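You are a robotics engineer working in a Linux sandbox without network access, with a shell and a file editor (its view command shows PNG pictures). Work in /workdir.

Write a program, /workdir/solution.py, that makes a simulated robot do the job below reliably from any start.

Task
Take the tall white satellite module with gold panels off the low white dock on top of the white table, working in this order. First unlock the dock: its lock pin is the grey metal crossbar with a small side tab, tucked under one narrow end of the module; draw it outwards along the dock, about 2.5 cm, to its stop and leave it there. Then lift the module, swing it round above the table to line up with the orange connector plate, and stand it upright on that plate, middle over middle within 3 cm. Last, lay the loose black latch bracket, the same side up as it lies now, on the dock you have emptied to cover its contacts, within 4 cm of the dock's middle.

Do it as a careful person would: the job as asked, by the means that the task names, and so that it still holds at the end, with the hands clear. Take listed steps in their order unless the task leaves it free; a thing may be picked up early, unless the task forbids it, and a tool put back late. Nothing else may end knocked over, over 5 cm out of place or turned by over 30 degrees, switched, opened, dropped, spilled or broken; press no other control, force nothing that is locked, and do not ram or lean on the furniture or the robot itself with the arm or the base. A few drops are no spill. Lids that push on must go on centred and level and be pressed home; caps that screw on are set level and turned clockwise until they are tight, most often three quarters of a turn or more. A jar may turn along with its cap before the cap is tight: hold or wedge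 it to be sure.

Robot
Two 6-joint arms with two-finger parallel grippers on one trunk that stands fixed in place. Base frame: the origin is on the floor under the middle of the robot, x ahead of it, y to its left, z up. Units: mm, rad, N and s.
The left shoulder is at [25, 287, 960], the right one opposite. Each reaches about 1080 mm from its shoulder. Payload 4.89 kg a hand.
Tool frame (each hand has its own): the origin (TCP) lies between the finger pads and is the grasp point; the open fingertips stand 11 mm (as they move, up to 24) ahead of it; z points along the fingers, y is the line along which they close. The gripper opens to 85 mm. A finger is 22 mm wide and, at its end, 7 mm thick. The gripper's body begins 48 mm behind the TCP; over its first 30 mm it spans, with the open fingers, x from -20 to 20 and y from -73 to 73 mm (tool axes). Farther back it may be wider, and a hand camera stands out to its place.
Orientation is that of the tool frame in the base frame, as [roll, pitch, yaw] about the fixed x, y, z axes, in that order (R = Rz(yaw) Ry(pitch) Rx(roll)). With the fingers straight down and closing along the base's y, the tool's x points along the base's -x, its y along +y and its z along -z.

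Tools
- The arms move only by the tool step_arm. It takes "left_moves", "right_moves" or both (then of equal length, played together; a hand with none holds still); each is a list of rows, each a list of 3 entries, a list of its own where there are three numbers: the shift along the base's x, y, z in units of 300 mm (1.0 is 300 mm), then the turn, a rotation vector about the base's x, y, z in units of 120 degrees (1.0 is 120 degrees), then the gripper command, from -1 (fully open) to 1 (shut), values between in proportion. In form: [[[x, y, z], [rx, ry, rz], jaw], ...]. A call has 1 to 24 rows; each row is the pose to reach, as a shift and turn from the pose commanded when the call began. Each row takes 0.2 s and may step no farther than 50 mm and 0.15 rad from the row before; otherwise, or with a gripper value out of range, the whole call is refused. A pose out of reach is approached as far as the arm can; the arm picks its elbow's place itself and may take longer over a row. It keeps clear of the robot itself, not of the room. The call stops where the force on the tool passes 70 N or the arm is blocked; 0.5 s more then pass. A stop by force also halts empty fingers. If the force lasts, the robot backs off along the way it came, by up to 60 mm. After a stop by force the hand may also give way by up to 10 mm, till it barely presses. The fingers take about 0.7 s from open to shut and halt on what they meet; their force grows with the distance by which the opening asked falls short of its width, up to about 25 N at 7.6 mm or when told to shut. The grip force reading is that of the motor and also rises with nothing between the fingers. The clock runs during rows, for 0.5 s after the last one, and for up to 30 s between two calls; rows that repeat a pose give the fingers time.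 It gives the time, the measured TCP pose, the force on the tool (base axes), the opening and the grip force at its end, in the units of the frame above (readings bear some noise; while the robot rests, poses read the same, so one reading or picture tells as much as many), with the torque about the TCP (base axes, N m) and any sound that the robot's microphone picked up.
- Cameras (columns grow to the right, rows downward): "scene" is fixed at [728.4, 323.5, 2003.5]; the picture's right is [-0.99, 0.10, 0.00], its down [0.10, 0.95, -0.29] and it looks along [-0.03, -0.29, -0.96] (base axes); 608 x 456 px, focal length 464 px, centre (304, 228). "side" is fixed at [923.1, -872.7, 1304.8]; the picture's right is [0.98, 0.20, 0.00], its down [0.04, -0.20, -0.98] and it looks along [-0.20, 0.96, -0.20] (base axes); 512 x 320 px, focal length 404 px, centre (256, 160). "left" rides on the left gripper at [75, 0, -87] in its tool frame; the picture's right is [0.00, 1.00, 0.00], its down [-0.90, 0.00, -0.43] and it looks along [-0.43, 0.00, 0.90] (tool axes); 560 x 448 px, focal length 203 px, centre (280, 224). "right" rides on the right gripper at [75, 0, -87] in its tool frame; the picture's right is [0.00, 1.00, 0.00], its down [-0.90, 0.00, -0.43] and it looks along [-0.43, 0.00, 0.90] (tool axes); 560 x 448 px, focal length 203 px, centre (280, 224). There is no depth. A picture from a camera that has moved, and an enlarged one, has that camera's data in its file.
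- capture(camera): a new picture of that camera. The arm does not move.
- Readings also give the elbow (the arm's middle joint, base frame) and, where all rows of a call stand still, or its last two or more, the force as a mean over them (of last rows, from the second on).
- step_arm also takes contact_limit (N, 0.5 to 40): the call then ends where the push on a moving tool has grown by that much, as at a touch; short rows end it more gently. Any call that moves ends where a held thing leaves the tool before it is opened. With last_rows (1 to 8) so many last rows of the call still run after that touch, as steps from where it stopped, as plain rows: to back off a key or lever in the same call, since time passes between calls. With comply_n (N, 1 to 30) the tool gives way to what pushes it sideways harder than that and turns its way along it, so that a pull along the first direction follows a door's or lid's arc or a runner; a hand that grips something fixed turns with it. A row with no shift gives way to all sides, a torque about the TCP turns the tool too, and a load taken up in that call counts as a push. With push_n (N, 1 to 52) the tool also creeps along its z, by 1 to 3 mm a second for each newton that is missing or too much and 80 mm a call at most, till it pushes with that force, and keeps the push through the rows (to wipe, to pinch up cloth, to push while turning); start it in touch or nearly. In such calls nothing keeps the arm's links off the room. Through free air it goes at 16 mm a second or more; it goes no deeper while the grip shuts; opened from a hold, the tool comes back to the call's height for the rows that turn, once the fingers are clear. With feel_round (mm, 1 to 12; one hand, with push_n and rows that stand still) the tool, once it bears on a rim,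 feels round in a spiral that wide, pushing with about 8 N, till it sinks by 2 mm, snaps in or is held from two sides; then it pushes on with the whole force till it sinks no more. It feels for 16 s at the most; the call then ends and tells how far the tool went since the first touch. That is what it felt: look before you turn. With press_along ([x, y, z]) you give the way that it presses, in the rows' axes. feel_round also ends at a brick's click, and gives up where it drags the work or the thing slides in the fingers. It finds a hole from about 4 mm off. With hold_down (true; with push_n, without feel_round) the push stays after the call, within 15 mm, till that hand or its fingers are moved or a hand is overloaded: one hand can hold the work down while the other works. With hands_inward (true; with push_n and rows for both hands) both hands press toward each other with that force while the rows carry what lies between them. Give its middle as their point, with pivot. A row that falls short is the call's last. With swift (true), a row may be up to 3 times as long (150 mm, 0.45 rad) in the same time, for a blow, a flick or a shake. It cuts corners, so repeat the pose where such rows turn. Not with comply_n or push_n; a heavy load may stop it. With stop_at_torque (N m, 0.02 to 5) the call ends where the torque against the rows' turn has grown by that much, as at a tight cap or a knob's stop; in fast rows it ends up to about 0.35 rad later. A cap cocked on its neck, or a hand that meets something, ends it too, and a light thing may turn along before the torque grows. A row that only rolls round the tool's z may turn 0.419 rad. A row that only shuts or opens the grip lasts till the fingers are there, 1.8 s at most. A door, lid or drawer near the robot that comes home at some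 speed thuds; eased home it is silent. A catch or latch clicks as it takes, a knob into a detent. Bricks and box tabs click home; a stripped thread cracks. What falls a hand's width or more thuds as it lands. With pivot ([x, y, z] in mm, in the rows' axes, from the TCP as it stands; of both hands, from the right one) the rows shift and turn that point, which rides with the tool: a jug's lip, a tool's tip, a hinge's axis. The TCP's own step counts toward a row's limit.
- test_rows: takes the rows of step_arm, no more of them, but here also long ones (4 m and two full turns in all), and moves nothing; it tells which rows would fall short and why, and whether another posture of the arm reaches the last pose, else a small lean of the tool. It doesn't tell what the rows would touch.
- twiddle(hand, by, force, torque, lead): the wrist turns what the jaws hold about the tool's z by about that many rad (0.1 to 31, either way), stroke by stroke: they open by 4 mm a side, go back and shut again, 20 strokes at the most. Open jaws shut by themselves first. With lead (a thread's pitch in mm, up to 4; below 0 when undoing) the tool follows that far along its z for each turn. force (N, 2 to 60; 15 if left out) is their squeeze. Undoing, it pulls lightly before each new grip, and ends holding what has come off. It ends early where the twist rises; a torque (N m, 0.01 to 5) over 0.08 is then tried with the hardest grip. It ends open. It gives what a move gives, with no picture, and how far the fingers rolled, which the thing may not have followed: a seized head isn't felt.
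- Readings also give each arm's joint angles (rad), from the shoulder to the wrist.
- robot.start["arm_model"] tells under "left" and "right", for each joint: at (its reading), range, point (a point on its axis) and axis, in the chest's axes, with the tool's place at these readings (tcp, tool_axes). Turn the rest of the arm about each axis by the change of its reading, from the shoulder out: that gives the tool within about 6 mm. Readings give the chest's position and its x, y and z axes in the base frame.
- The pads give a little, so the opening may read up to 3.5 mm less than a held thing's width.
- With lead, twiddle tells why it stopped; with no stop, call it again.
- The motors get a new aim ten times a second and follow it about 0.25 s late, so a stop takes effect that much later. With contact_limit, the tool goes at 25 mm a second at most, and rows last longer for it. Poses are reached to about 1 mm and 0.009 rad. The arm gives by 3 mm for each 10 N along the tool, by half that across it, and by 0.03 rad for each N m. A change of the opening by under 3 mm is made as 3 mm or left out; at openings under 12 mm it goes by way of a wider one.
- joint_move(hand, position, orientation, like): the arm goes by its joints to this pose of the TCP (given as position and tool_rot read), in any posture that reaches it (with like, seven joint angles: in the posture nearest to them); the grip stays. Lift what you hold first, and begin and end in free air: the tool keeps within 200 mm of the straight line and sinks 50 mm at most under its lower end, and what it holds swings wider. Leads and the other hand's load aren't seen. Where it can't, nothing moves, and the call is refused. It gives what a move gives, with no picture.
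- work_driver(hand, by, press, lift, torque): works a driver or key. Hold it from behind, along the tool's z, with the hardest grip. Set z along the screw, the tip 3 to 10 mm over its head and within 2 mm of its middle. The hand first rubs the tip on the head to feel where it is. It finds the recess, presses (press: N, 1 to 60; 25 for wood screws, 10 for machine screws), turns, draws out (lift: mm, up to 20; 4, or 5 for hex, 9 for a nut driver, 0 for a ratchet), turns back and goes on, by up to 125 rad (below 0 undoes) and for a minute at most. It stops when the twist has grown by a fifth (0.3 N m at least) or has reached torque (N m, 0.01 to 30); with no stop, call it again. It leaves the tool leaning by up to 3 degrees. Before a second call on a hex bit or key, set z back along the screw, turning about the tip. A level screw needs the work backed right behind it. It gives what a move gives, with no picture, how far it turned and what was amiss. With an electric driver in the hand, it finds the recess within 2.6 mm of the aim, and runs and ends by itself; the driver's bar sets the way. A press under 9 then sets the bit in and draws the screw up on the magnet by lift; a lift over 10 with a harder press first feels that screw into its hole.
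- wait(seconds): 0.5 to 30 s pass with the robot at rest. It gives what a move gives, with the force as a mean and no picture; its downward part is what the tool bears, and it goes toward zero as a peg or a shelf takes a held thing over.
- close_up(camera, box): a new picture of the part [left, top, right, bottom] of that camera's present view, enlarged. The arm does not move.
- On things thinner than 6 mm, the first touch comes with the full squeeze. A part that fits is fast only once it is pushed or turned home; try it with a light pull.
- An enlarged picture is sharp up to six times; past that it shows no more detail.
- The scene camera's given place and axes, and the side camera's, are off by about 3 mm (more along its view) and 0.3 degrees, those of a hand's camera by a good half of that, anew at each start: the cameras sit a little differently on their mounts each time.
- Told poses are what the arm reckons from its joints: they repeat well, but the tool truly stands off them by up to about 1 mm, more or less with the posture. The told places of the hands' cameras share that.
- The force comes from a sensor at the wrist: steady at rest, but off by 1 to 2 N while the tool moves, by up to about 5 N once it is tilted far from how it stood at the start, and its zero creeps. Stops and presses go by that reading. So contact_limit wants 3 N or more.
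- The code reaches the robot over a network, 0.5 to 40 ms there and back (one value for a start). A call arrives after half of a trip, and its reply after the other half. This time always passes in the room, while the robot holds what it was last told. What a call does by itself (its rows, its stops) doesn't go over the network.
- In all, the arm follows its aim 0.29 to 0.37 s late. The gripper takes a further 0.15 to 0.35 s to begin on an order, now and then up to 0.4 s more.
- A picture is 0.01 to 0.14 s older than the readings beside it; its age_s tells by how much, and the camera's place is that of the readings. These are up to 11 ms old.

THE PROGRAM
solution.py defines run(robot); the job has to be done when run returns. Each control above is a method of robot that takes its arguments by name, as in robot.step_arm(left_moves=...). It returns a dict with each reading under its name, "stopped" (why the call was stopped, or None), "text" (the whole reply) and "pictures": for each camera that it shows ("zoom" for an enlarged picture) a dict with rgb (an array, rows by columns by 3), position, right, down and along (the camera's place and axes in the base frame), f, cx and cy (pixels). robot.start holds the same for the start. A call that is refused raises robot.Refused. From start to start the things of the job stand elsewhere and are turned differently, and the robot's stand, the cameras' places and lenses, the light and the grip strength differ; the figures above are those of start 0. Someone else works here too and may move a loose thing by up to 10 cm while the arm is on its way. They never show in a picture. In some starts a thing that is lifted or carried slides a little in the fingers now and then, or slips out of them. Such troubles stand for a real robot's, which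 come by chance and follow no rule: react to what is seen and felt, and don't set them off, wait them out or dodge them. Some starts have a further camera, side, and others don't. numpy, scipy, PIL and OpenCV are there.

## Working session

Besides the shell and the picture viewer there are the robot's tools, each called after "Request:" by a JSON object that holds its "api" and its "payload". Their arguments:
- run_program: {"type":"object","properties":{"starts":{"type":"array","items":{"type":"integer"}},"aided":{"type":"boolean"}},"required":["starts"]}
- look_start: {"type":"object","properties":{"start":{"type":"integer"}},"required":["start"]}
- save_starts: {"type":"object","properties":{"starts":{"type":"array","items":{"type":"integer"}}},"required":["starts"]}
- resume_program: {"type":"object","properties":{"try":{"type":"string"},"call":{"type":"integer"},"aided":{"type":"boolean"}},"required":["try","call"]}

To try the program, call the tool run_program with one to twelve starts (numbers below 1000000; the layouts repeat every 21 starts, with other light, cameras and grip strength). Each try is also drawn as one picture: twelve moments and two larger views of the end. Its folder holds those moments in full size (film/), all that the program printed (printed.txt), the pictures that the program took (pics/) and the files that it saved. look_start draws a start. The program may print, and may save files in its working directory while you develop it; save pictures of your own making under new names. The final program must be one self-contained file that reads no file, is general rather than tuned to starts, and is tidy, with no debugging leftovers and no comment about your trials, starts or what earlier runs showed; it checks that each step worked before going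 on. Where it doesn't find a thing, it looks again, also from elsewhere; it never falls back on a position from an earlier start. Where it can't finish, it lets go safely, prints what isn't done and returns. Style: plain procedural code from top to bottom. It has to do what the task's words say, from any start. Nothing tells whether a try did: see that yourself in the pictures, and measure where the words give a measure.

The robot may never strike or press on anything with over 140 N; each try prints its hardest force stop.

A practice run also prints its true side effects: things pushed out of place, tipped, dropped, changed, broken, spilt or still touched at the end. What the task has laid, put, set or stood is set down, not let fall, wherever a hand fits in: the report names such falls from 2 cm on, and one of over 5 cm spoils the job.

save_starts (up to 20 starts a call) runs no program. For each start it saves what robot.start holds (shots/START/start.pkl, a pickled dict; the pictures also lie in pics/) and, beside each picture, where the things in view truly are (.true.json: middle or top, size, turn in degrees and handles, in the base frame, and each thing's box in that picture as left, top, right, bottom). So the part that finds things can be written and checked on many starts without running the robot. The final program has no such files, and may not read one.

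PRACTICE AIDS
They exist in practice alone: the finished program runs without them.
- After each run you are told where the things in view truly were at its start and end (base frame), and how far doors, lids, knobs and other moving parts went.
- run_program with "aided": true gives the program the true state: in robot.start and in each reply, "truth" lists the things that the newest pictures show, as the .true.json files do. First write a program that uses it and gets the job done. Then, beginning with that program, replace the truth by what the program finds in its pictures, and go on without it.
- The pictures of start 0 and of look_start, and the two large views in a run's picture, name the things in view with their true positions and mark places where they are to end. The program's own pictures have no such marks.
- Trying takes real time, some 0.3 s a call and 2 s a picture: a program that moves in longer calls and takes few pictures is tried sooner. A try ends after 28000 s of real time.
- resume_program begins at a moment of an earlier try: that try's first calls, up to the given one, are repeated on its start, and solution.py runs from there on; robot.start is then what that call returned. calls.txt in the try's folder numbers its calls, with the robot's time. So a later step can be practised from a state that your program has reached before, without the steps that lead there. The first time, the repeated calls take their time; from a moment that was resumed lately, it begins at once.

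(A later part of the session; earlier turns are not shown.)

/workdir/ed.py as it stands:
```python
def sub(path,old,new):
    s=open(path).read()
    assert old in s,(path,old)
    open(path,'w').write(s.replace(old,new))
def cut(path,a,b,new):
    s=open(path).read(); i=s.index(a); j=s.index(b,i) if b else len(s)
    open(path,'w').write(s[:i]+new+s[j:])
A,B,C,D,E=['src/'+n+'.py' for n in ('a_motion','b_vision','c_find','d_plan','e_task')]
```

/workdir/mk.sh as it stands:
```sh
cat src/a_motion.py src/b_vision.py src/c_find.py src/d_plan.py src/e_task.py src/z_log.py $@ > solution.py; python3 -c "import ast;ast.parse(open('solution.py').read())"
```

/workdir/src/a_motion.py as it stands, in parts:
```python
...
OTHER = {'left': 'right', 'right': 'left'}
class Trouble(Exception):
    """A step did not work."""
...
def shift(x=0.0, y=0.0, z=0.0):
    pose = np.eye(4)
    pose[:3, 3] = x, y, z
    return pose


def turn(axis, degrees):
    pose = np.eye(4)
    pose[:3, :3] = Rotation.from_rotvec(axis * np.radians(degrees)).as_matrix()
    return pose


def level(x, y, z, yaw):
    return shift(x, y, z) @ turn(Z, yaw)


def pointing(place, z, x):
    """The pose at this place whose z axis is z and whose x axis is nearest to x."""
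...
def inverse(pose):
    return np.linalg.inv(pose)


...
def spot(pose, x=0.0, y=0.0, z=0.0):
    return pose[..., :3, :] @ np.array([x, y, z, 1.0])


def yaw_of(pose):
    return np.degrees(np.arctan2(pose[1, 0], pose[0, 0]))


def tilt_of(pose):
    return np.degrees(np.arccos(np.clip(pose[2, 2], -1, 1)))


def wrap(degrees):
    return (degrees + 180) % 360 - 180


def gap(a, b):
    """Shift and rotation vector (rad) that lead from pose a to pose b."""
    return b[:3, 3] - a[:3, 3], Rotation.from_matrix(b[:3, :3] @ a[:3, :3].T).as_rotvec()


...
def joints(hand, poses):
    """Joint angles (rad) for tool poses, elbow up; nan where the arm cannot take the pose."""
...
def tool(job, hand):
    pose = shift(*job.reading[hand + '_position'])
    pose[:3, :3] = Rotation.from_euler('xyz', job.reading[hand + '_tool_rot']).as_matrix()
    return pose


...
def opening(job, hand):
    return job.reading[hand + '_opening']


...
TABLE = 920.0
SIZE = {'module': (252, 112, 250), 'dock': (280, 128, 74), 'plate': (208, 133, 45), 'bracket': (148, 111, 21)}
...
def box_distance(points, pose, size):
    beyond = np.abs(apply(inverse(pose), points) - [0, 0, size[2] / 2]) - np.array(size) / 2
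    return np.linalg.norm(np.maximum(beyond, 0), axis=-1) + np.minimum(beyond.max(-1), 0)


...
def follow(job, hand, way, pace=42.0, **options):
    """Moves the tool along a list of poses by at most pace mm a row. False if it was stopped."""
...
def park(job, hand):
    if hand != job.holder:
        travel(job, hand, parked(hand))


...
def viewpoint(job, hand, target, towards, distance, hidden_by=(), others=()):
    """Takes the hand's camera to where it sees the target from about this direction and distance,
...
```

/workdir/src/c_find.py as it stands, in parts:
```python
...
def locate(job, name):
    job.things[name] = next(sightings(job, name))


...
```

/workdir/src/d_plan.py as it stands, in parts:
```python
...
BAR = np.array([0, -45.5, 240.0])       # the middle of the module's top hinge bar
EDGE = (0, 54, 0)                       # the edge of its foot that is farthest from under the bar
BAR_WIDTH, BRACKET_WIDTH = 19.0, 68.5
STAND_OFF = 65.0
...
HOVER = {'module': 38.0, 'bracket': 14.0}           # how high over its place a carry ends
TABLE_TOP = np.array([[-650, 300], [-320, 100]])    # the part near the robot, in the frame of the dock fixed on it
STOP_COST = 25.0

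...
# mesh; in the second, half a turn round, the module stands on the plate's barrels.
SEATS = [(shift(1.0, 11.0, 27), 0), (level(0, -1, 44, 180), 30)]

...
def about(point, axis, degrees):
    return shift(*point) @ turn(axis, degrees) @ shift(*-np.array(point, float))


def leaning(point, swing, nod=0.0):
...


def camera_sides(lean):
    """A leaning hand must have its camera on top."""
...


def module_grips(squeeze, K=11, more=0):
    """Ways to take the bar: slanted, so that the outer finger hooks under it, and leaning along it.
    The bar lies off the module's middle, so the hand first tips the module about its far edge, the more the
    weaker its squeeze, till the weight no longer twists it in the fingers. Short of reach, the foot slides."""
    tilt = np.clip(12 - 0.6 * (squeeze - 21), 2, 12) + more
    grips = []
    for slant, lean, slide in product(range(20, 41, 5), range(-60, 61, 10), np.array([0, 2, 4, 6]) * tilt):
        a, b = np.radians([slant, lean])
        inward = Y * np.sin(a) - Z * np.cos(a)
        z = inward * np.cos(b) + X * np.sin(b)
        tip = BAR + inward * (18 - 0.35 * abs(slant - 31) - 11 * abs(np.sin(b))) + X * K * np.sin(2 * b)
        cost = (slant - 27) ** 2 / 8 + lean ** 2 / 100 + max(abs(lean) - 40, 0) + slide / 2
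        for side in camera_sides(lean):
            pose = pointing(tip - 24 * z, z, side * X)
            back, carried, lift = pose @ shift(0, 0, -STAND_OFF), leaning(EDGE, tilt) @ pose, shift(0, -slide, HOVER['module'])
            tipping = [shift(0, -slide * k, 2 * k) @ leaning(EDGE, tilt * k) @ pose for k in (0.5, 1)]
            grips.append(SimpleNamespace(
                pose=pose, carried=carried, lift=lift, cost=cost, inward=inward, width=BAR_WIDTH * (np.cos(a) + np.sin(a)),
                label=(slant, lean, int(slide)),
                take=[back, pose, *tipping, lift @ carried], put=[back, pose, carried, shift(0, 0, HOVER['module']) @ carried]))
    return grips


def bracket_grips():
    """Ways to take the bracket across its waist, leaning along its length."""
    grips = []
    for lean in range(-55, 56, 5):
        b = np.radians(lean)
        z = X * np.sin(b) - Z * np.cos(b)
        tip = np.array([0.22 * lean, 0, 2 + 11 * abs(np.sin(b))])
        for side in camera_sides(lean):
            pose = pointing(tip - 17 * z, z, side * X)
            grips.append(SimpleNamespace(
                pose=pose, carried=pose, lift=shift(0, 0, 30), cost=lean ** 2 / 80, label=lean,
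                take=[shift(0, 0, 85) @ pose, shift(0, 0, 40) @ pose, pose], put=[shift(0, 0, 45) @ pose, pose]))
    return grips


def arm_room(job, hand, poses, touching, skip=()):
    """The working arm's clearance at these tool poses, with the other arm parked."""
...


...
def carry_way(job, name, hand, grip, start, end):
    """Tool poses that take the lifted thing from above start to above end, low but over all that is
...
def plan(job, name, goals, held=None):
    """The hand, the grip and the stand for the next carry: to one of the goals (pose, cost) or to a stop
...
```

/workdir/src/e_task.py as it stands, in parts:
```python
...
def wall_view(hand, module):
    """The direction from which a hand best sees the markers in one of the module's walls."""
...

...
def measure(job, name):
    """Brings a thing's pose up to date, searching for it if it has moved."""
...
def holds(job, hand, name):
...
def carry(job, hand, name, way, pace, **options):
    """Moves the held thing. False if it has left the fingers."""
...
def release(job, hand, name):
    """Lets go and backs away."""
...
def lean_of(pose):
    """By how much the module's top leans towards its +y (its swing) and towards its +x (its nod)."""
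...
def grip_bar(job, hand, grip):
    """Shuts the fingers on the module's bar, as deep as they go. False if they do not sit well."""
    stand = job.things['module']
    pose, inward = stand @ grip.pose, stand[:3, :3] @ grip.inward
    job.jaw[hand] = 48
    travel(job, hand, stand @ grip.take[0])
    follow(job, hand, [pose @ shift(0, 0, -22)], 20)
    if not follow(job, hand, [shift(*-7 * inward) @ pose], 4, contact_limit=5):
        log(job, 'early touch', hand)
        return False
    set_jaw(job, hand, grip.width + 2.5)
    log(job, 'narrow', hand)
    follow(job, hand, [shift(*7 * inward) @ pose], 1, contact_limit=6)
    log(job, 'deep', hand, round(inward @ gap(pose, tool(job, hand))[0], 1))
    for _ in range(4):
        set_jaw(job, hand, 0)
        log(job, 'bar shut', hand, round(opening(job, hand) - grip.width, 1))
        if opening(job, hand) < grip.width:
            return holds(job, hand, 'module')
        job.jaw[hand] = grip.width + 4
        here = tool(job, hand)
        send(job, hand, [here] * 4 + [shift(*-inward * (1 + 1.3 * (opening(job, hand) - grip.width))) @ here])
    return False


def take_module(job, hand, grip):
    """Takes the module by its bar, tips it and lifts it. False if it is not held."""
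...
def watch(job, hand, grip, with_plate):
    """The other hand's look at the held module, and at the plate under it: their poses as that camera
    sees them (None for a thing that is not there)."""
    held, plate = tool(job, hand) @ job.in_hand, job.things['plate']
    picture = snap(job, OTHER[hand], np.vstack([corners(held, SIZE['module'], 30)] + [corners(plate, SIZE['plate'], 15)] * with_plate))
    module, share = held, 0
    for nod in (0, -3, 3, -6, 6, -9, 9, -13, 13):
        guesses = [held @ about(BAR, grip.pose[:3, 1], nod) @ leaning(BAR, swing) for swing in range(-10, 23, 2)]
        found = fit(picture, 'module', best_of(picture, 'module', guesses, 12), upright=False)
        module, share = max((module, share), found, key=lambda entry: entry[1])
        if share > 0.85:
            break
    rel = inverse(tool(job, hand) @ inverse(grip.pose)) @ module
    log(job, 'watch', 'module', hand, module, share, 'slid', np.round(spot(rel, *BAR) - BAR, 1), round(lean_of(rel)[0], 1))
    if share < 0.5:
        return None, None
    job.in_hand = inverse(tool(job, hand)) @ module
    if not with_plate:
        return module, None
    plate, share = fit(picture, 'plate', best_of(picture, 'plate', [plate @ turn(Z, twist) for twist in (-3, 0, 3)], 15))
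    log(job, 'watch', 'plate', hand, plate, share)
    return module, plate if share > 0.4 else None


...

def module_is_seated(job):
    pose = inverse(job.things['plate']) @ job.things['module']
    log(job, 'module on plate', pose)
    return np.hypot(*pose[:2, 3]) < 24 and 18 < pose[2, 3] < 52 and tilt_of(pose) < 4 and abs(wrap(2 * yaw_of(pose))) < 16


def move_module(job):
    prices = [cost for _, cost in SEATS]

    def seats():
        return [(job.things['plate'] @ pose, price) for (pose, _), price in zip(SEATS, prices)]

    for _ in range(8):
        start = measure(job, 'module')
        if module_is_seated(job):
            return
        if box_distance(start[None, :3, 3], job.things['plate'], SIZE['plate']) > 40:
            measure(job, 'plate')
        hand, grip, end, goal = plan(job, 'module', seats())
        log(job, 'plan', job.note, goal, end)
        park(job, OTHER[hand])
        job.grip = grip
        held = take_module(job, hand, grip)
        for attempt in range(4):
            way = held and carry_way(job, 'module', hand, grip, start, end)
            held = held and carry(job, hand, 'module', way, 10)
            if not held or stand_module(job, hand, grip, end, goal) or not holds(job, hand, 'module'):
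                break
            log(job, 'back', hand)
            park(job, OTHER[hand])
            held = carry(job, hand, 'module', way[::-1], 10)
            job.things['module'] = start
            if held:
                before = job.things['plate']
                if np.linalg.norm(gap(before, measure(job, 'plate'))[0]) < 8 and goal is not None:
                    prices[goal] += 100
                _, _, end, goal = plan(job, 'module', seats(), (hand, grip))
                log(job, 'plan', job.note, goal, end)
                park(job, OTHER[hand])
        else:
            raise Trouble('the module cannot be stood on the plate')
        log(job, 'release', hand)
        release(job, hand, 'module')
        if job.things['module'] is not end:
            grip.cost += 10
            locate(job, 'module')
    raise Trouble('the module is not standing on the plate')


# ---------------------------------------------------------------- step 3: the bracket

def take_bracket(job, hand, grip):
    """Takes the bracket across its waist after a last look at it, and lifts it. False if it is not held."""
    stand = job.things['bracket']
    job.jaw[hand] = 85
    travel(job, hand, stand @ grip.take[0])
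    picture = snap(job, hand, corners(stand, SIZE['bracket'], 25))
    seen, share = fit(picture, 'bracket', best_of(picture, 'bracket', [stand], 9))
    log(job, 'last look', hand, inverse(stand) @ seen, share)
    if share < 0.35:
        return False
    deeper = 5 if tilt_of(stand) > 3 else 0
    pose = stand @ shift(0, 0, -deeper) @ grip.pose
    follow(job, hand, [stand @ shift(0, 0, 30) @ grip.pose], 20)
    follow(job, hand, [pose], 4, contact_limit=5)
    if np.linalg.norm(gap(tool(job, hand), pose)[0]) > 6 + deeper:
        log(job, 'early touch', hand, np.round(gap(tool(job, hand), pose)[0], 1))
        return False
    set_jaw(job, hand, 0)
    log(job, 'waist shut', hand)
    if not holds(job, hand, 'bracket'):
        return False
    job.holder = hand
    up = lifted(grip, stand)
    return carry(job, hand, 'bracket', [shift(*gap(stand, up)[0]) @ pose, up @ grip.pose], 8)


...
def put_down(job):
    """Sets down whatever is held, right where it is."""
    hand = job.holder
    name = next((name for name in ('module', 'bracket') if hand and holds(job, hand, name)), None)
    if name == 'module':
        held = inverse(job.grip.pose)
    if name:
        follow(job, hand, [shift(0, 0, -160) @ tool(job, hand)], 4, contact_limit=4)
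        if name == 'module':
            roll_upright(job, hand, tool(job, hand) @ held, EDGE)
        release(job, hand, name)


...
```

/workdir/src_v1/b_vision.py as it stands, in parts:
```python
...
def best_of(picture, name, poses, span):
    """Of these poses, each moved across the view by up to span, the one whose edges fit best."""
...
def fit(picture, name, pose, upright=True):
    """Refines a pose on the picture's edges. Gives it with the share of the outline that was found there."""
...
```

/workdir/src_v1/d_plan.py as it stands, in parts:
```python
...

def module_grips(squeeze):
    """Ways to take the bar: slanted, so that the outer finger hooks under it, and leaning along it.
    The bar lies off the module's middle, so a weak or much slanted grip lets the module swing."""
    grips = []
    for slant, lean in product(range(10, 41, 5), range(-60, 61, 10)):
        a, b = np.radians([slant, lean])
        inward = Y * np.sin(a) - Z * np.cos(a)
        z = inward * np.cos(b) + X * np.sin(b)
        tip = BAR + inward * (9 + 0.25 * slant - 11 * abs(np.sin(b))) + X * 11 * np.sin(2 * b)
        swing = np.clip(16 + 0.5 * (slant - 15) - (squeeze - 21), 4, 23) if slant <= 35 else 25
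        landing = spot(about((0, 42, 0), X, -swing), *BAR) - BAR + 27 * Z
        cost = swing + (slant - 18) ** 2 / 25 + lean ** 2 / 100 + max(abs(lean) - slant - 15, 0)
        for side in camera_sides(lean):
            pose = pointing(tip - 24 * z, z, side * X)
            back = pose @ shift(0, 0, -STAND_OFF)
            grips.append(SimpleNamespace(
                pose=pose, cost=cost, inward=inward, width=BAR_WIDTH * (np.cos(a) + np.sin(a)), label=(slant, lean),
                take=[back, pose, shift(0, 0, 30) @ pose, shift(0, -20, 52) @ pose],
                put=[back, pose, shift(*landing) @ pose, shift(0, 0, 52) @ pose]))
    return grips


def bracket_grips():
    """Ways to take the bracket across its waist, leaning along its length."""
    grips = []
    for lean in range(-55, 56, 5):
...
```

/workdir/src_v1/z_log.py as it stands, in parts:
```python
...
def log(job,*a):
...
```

```bash
cd /workdir && python3 - <<'EOF'
from ed import *
cut(D,"def module_grips","def bracket_grips",'''def module_grips(squeeze):
    """Ways to take the bar: slanted, so that the outer finger hooks under it, and leaning along it.
    The bar lies off the module's middle, so the hand first tips the module about its far edge, the more the
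    weaker its squeeze, till the weight no longer twists it in the fingers. Short of reach, the foot slides."""
    grips = []
    for slant, lean, sliding in product(range(20, 41, 5), range(-60, 61, 10), (0, 2, 4, 6)):
        a, b = np.radians([slant, lean])
        inward = Y * np.sin(a) - Z * np.cos(a)
        z = inward * np.cos(b) + X * np.sin(b)
        tip = BAR + inward * (18 - 0.35 * abs(slant - 31) - 11 * abs(np.sin(b))) + X * lean ** 3 / 30000
        tilt = np.clip(12 - 0.6 * (squeeze - 21), 2, 12) + 0.3 * max(slant - 30, 0)
        slide = min(sliding * tilt, 12 * sliding)
        cost = (slant - 27) ** 4 / 600 + lean ** 2 / 100 + max(abs(lean) - 40, 0) + slide / 2
        for side in camera_sides(lean):
            pose = pointing(tip - 24 * z, z, side * X)
            back, carried, lift = pose @ shift(0, 0, -STAND_OFF), leaning(EDGE, tilt) @ pose, shift(0, -slide, HOVER['module'])
            tipping = [shift(0, -slide * k, 2 * k) @ leaning(EDGE, tilt * k) @ pose for k in (0.5, 1)]
            grips.append(SimpleNamespace(
                pose=pose, carried=carried, lift=lift, cost=cost, inward=inward, width=BAR_WIDTH * (np.cos(a) + np.sin(a)),
                label=(slant, lean, int(slide)),
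                take=[back, pose, *tipping, lift @ carried], put=[back, pose, carried, shift(0, 0, HOVER['module']) @ carried]))
    return grips


''')
sub(D,"(level(0, -1, 44, 180), 30)]","(level(0, -1, 44, 180), 40)]")
sub(E,"if opening(job, hand) < grip.width:","if opening(job, hand) < grip.width + 0.2:")
cut(E,"    plate, share = fit(picture, 'plate'","def module_is_seated",'''    for span, twists in ((21, (-3, 0, 3)), (66, range(-15, 16, 5))):
        seen, share = fit(picture, 'plate', best_of(picture, 'plate', [plate @ turn(Z, twist) for twist in twists], span))
        log(job, 'watch', 'plate', hand, seen, share)
        if share > 0.55:
            break
    if share < 0.4:
        return module, None
    job.things['plate'] = level(*seen[:2, 3], TABLE, yaw_of(seen))
    return module, seen


def line_up(job, hand, grip, end, goal, edge, over):
    """Brings the held module's lowest edge over its place (shifted by over) on a seat of the plate, or else
    on the table at the end pose. Gives that place as the watching camera sees it, and the edge's height over it."""
    for _ in range(6):
        module, plate = watch(job, hand, grip, goal is not None)
        if module is None or goal is not None and plate is None:
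            break
        seat = end if goal is None else level(*plate[:3, 3], yaw_of(plate)) @ SEATS[goal][0]
        swing, nod = lean_of(module)
        dip = 75 * abs(np.sin(np.radians(nod)))
        aim = seat @ shift(*over + dip * Z) @ leaning(edge, swing, nod)
        miss = spot(aim, *edge) - spot(module, *edge)
        log(job, 'miss', hand, np.round(seat[:3, :3].T @ miss, 1), round(wrap(yaw_of(aim) - yaw_of(module)), 1))
        if np.linalg.norm(miss[:2]) < (5 if goal is None else 1.2) and abs(wrap(yaw_of(aim) - yaw_of(module))) < 1:
            return seat, over[2] - miss[2]
        poses = [aim @ about(BAR, X, more) @ inverse(module) @ tool(job, hand) for more in range(0, 13, 4)]
        poses = [pose for pose in poses if arm_room(job, hand, pose, ['module'], ['module']) > 0]
        if not poses or not carry(job, hand, 'module', poses[:1], 10):
            break
    return None, None


def roll_upright(job, hand, module, edge):
    """Rolls the module upright about the edge it has landed on and hands its weight over. Gives the way it went."""
    swing, nod = lean_of(module)
    pivot = np.add(edge, [75 * np.sign(nod), 0, 0])
    rolls = [module @ inverse(leaning(pivot, swing, nod)) @ leaning(pivot, swing * k, nod * k) @ inverse(module) for k in np.linspace(1, 0, 9)]
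    here, bar = tool(job, hand), spot(module, *BAR)
    way = np.array(rolls) @ here
    if arm_room(job, hand, np.array([*way, way[-1] @ shift(0, 0, -STAND_OFF)]), ['module'], ['module']).min() < 0:
        way = [shift(*spot(roll, *bar) - bar) @ here for roll in rolls]
        log(job, 'plain roll')
    follow(job, hand, way, 6)
    follow(job, hand, [shift(0, 0, -7) @ tool(job, hand)], 1, contact_limit=9)
    return list(way)


def stand_module(job, hand, grip, end, goal):
    """Stands the hovering module at its end pose, on a seat of the plate or on the table, under the other
    hand's eye. It hangs aslant, so it is landed on its lowest edge and rolled upright. False if that fails."""
    edge, clearance = ((0, 42, 0), 27) if goal == 0 else (EDGE, 14)
    job.things['module'] = tool(job, hand) @ job.in_hand
    ahead = joints(hand, end @ np.array(grip.put))
    if not viewpoint(job, OTHER[hand], spot(end, 0, 0, 120), wall_view(OTHER[hand], end), 430, others=ahead):
        log(job, 'no viewpoint')
        return False
    aside = 0.0
    for along in (0, 2.5, -2.5, 5, -5):
        seat, height = line_up(job, hand, grip, end, goal, edge, np.array([along, aside, clearance]))
        if seat is None:
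            return False
        way = [tool(job, hand)]
        if follow(job, hand, [shift(0, 0, 5 - height) @ way[0]], 2, contact_limit=4):
            follow(job, hand, [shift(0, 0, -8 - height) @ way[0]], 0.7, contact_limit=3)
        log(job, 'touch', hand, round(tool(job, hand)[2, 3] - way[0][2, 3] + height, 1))
        module = watch(job, hand, grip, False)[0]
        if module is not None and min(spot(module @ shift(x), *edge)[2] for x in (-75, 75)) - seat[2, 3] < 7:
            way += roll_upright(job, hand, module, edge)
            module = watch(job, hand, grip, False)[0]
            off = None if module is None else inverse(seat) @ module
            log(job, 'stood', hand, off)
            if off is not None and tilt_of(off) < 4 and abs(off[2, 3]) < 7 and (goal != 1 or abs(off[1, 3]) < 4.5):
                job.things['module'] = end
                return True
            aside -= 0 if off is None else np.clip(0.7 * off[1, 3], -5, 5)
        if not holds(job, hand, 'module') or not carry(job, hand, 'module', way[::-1], 6):
            return False
    return False


''')
cut(E,"def move_module","# ---------------------------------------------------------------- step 3",'''def move_module(job):
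    prices = [cost for _, cost in SEATS]

    def seats():
        return [(job.things['plate'] @ pose, price) for (pose, _), price in zip(SEATS, prices)]

    for _ in range(8):
        start = measure(job, 'module')
        if module_is_seated(job):
            return
        if box_distance(start[None, :3, 3], job.things['plate'], SIZE['plate']) > 40:
            locate(job, 'plate')
        hand, grip, end, goal = plan(job, 'module', seats())
        log(job, 'plan', job.note, goal, end)
        park(job, OTHER[hand])
        held = take_module(job, hand, grip)
        for attempt in range(4):
            way = held and carry_way(job, 'module', hand, grip, start, end)
            held = held and carry(job, hand, 'module', way, 10)
            before = job.things['plate']
            if not held or stand_module(job, hand, grip, end, goal) or not holds(job, hand, 'module'):
                break
            log(job, 'back', hand)
            park(job, OTHER[hand])
            held = carry(job, hand, 'module', way[::-1], 10)
            job.things['module'] = start
            if held:
                locate(job, 'plate')
                if goal is not None and np.linalg.norm(gap(before, job.things['plate'])[0]) < 15:
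                    prices[goal] += 100
                _, _, end, goal = plan(job, 'module', seats(), (hand, grip))
                log(job, 'plan', job.note, goal, end)
                park(job, OTHER[hand])
        else:
            raise Trouble('the module cannot be stood on the plate')
        log(job, 'release', hand)
        release(job, hand, 'module')
        if job.things['module'] is not end:
            grip.cost += 10
            locate(job, 'module')
    raise Trouble('the module is not standing on the plate')


''')
sub(E,"""best_of(picture, 'bracket', [stand], 9))
    log(job, 'last look', hand, inverse(stand) @ seen, share)
    if share < 0.35:
        return False
""","""best_of(picture, 'bracket', [stand], 15))
    log(job, 'last look', hand, inverse(stand) @ seen, share)
    if share < 0.5:
        return False
    stand = shift(*gap(stand, seen)[0][:2]) @ stand
""")
sub(E,"        job.grip = grip\n","")
cut(E,"    if name == 'module':\n        held =","    if name:","")
sub(E,"tool(job, hand) @ held, EDGE)","tool(job, hand) @ job.in_hand, EDGE)")
EOF
sh mk.sh; OMP_NUM_THREADS=1 python3 t3.py 21 | cut -c1-120
```

```text
N 21.0
0 m:r(30, -40, 48) c70 ->(-140,-185,-0) | m:l(30, 0, 0) c0 ->goal0 | b:r35 c19 ->goal170 4s
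1 m:l(35, 20, 72) c47 ->goal0 | b:l-25 c21 ->goal-160 4s
2 m:r(30, -30, 0) c40 ->(-275,-170,-30) | m:l(25, 0, 0) c0 ->goal0 | b:r10 c1 ->goal-180 8s
3 NO module 1s
4 m:r(30, -30, 0) c43 ->(85,-230,-0) | m:l(30, 10, 0) c1 ->goal0 | b:r10 c1 ->goal-180 5s
5 m:l(25, 0, 0) c0 ->goal0 | b:l0 c0 ->goal-180 3s
6 m:r(30, -30, 0) c42 ->(190,-230,75) | m:r(30, 10, 0) c1 ->goal0 | b:r10 c1 ->goal-180 11s
7 m:r(30, -20, 0) c4 ->goal0 | b:r0 c0 ->goal-180 2s
8 m:l(30, 30, 0) c9 ->goal0 | b:l10 c73 ->goal10 3s
9 m:r(30, -30, 0) c9 ->goal0 | b:r0 c0 ->goal-180 4s
10 m:r(30, -40, 72) c92 ->(190,-230,-15) | m:l(35, 0, 0) c7 ->goal0 | b:l0 c52 ->(115,-185,90) | b:r40 c23 ->goal170 6s
11 m:l(30, -20, 0) c4 ->goal0 | b:l0 c0 ->goal-180 3s
12 m:r(30, -20, 0) c93 ->(160,-215,45) | m:l(25, 40, 0) c54 ->(-545,-200,15) | m:l(25, -20, 0) c4 ->goal0 | b:r0 c0 ->go
13 m:r(25, -10, 0) c41 ->(-305,-125,-60) | m:l(30, -30, 0) c9 ->goal0 | b:r0 c0 ->goal-180 4s
14 m:r(30, -20, 24) c96 ->(-350,-215,60) | m:l(25, 30, 0) c49 ->goal-180 | b:r0 c0 ->goal-180 18s
15 m:r(30, -60, 72) c201 ->(-275,-200,-45) | m:l(25, -30, 0) c49 ->goal-180 | b:r0 c67 ->(115,-170,180) | b:r45 c39 ->go
16 m:r(35, -20, 0) c41 ->(-185,-215,-60) | m:l(30, 0, 0) c0 ->goal0 | b:r0 c0 ->goal-180 7s
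17 m:r(30, -20, 0) c35 ->(-245,-215,-45) | m:l(30, 0, 0) c0 ->goal0 | b:r0 c0 ->goal-180 7s
18 m:l(30, 0, 0) c0 ->goal0 | b:l0 c0 ->goal-180 3s
19 m:l(35, 20, 72) c79 ->(70,-215,30) | m:l(25, 0, 0) c0 ->goal0 | b:l0 c47 ->(55,-185,90) | b:r35 c19 ->goal170 5s
20 m:r(30, -30, 0) c90 ->(-290,-170,-0) | m:l(30, 30, 0) c49 ->goal-180 | b:r10 c1 ->goal-180 7s
```

```bash
cd /workdir && python3 - <<'EOF'
from ed import *
sub(D,"for slant, lean, sliding in product(range(20, 41, 5), range(-60, 61, 10), (0, 2, 4, 6)):","for slant, lean, sliding in product(range(20, 41, 5), range(-60, 61, 10), (0, 2, 4, 5.5, 9)):")
sub(D,"slide = min(sliding * tilt, 12 * sliding)","slide, heights = sliding * min(tilt, 12), (1, 1, 2) if sliding < 6 else (2, 22, 36)")
sub(D,"+ slide / 2\n","+ slide / 2 + heights[-1] * tilt / 15\n")
sub(D,"[shift(0, -slide * k, 2 * k) @ leaning(EDGE, tilt * k) @ pose for k in (0.5, 1)]","[shift(0, -slide * k, height) @ leaning(EDGE, tilt * k) @ pose for k, height in zip((0.4, 0.6, 1), heights)]")
sub(D,"STOP_COST = 25.0","STOP_COST = 45.0")
EOF
sh mk.sh; OMP_NUM_THREADS=1 python3 t3.py 21 28 | cut -c1-130
```

```text
N 21.0
0 m:r(30, -40, 48) c93 ->(-140,-185,-0) | m:l(30, 0, 0) c2 ->goal0 | b:r35 c19 ->goal170 4s
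1 m:l(40, 0, 66) c83 ->goal0 | b:l-25 c21 ->goal-160 3s
2 m:r(30, -30, 0) c63 ->(-275,-170,-30) | m:l(25, 0, 0) c2 ->goal0 | b:r10 c1 ->goal-180 7s
3 NO module 1s
4 m:r(30, -30, 0) c66 ->(85,-230,-0) | m:l(30, 10, 0) c3 ->goal0 | b:r10 c1 ->goal-180 6s
5 m:l(25, 0, 0) c2 ->goal0 | b:l0 c0 ->goal-180 3s
6 m:r(30, -30, 0) c66 ->(190,-230,75) | m:r(30, 10, 0) c3 ->goal0 | b:r10 c1 ->goal-180 11s
7 m:r(30, -20, 0) c6 ->goal0 | b:r0 c0 ->goal-180 3s
8 m:l(30, 30, 0) c11 ->goal0 | b:l10 c73 ->goal10 2s
9 m:r(30, -30, 0) c11 ->goal0 | b:r0 c0 ->goal-180 3s
10 m:r(30, -50, 48) c120 ->(190,-215,-60) | m:l(25, -20, 0) c6 ->goal0 | b:l0 c72 ->(115,-185,90) | b:r40 c23 ->goal170 6s
11 m:l(30, -20, 0) c6 ->goal0 | b:l0 c0 ->goal-180 2s
12 m:r(30, -20, 0) c116 ->(160,-215,45) | m:l(25, 40, 0) c58 ->goal-180 | b:r0 c0 ->goal-180 7s
13 m:r(25, -10, 0) c64 ->(-305,-125,-60) | m:l(30, -30, 0) c11 ->goal0 | b:r0 c0 ->goal-180 5s
14 m:r(30, -20, 24) c119 ->(-350,-215,60) | m:l(25, 30, 0) c51 ->goal-180 | b:r0 c0 ->goal-180 14s
15 m:r(35, -40, 108) c211 ->(-215,-215,-45) | m:l(25, -30, 0) c51 ->goal-180 | b:r-35 c71 ->goal-30 7s
16 m:r(35, -20, 0) c64 ->(-185,-215,-60) | m:l(30, 0, 0) c2 ->goal0 | b:r0 c0 ->goal-180 5s
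17 m:r(30, -20, 0) c58 ->(-245,-215,-45) | m:l(30, 0, 0) c2 ->goal0 | b:r0 c0 ->goal-180 5s
18 m:l(30, 0, 0) c2 ->goal0 | b:l0 c0 ->goal-180 2s
19 m:l(40, 0, 66) c83 ->goal0 | b:l25 c57 ->goal20 2s
20 m:r(30, -30, 0) c113 ->(-290,-170,-0) | m:l(30, 30, 0) c51 ->goal-180 | b:r10 c1 ->goal-180 5s
N 28.0
0 m:r(35, -40, 0) c75 ->(-140,-170,-0) | m:l(25, 0, 0) c1 ->goal0 | b:r35 c19 ->goal170 4s
1 m:l(30, 0, 42) c23 ->goal0 | b:l-25 c21 ->goal-160 3s
2 m:r(25, -20, 0) c57 ->(-230,-155,-15) | m:l(25, 0, 0) c1 ->goal0 | b:r10 c1 ->goal-180 6s
3 m:r(35, -50, 51) c136 ->(-125,-215,30) | m:l(30, 40, 0) c17 ->goal0 | b:r-45 c45 ->goal-20 3s
4 m:r(25, -20, 0) c58 ->(55,-230,-75) | m:l(30, 0, 0) c1 ->goal0 | b:r10 c1 ->goal-180 4s
5 m:l(25, 0, 0) c1 ->goal0 | b:l0 c0 ->goal-180 3s
6 m:r(35, -10, 0) c9 ->goal0 | b:r10 c1 ->goal-180 6s
7 m:r(30, -10, 0) c2 ->goal0 | b:r0 c0 ->goal-180 2s
8 m:l(30, 20, 0) c5 ->goal0 | b:l10 c73 ->goal10 2s
9 m:r(30, -20, 0) c5 ->goal0 | b:r0 c0 ->goal-180 3s
10 m:r(30, -40, 31) c87 ->(190,-200,-15) | m:l(30, 0, 0) c1 ->goal0 | b:l0 c72 ->(115,-185,90) | b:r40 c23 ->goal170 5s
11 m:l(25, -10, 0) c2 ->goal0 | b:l0 c0 ->goal-180 2s
12 m:r(35, 10, 37) c68 ->goal-180 | b:r0 c0 ->goal-180 3s
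13 m:r(30, 0, 0) c57 ->(-305,-140,-45) | m:l(30, -20, 0) c5 ->goal0 | b:r0 c0 ->goal-180 5s
14 m:r(35, 20, 0) c52 ->goal-180 | b:r0 c0 ->goal-180 3s
15 m:r(35, -50, 51) c164 ->(-260,-185,-30) | m:l(30, -20, 0) c45 ->goal-180 | b:r-35 c71 ->goal-30 6s
16 m:r(25, -20, 0) c56 ->(-200,-200,-60) | m:l(25, 0, 0) c1 ->goal0 | b:r0 c0 ->goal-180 5s
17 m:r(30, 0, 0) c53 ->(-260,-170,-0) | m:l(30, 0, 0) c1 ->goal0 | b:r0 c0 ->goal-180 5s
18 m:l(25, 0, 0) c1 ->goal0 | b:l0 c0 ->goal-180 2s
19 m:l(30, 0, 42) c23 ->goal0 | b:l25 c57 ->goal20 2s
20 m:r(25, -20, 0) c97 ->(-230,-155,-15) | m:l(30, 0, 0) c41 ->goal-180 | b:r10 c1 ->goal-180 6s
```

```bash
cd /workdir; ls; wc -l src/*.py solution.py; cat mk.sh; cat ed.py; cat lg.sh; cat t3.py
```

```text
__pycache__
ba.py
ba2.py
ed.py
gr.sh
lg.sh
lib.py
log.txt
mk.sh
mm.py
o1.py
old
pics
runs
shots
solution.py
src
src_v1
start0
summ.py
sv.py
t1.py
t2.py
t3.py
t4.py
t5.py
t6.py
t7.py
t8.py
t9.py
util.py
v
vz.py
   354 src/a_motion.py
   190 src/b_vision.py
    91 src/c_find.py
   197 src/d_plan.py
   396 src/e_task.py
     3 src/x_dock.py
    18 src/x_drop.py
    36 src/x_grip.py
     3 src/x_n.py
     8 src/x_r.py
    24 src/x_views.py
    24 src/z_log.py
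  1252 solution.py
  2596 total
cat src/a_motion.py src/b_vision.py src/c_find.py src/d_plan.py src/e_task.py src/z_log.py $@ > solution.py; python3 -c "import ast;ast.parse(open('solution.py').read())"
def sub(path,old,new):
    s=open(path).read()
    assert old in s,(path,old)
    open(path,'w').write(s.replace(old,new))
def cut(path,a,b,new):
    s=open(path).read(); i=s.index(a); j=s.index(b,i) if b else len(s)
    open(path,'w').write(s[:i]+new+s[j:])
A,B,C,D,E=['src/'+n+'.py' for n in ('a_motion','b_vision','c_find','d_plan','e_task')]
# usage: lg.sh run start [from] [to]
grep -v -e 'tab ' -e pull1 -e pull2 -e 'on plate' runs/$1_start$2/log.txt | sed 's/stopped in row \([0-9]*\) ([a-z]* hand): the/r\1/; s/np.float64(\([0-9]*\)[.0-9]*)/\1/; s/ sw -\?0.0 nod -\?0.0//; s/module/M/; s/bracket/B/; s/ right / R /; s/ left / L /' | cut -c1-165 | sed -n "${3:-1},${4:-200}p"
from vz import *
import time,sys
NAMES={'module':'satellite module','dock':'corner dock','plate':'spare connector plate','bracket':'small latch bracket'}
def mkjob(i,N=21):
    s=util.start(i); T=util.truth(i)
    job=begin(SimpleNamespace(start=s,capture=lambda camera:s))
    job.things={k:level(*T[n]['centre'][:2],T[n]['foot_top_z'][0],T[n]['yaw']) for k,n in NAMES.items()}
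    job.grips={'module':module_grips(N),'bracket':bracket_grips()}
    clutter(job); return job
def sim(job):
    line=[]; ok=True
    for name,ref,G in (('module','plate',SEATS),('bracket','dock',BEDS)):
        for leg in range(3):
            try: hand,grip,end,goal=plan(job,name,[(job.things[ref]@p,c) for p,c in G])
            except Trouble as e: line.append('NO '+name); return line,False
            rel=inverse(job.things['dock'])@end
            line.append(f"{name[0]}:{hand[0]}{grip.label} c{job.note[0]:.0f} ->"+(f"goal{wrap(yaw_of(G[goal][0])):.0f}" if goal is not None else f"({rel[0,3]:.0f},{rel[1,3]:.0f},{yaw_of(rel):.0f})"))
            job.things[name]=end
            if goal is not None: break
    return line,True
def one(a):
    t=time.time(); line,ok=sim(mkjob(*a)); return f"{a[0]} {' | '.join(line)} {time.time()-t:.0f}s"
if __name__=='__main__':
    from multiprocessing import Pool
    for N in map(float,sys.argv[1:] or [21]):
        print('N',N)
        for l in Pool().map(one,[(i,N) for i in range(21)]): print(l)
```

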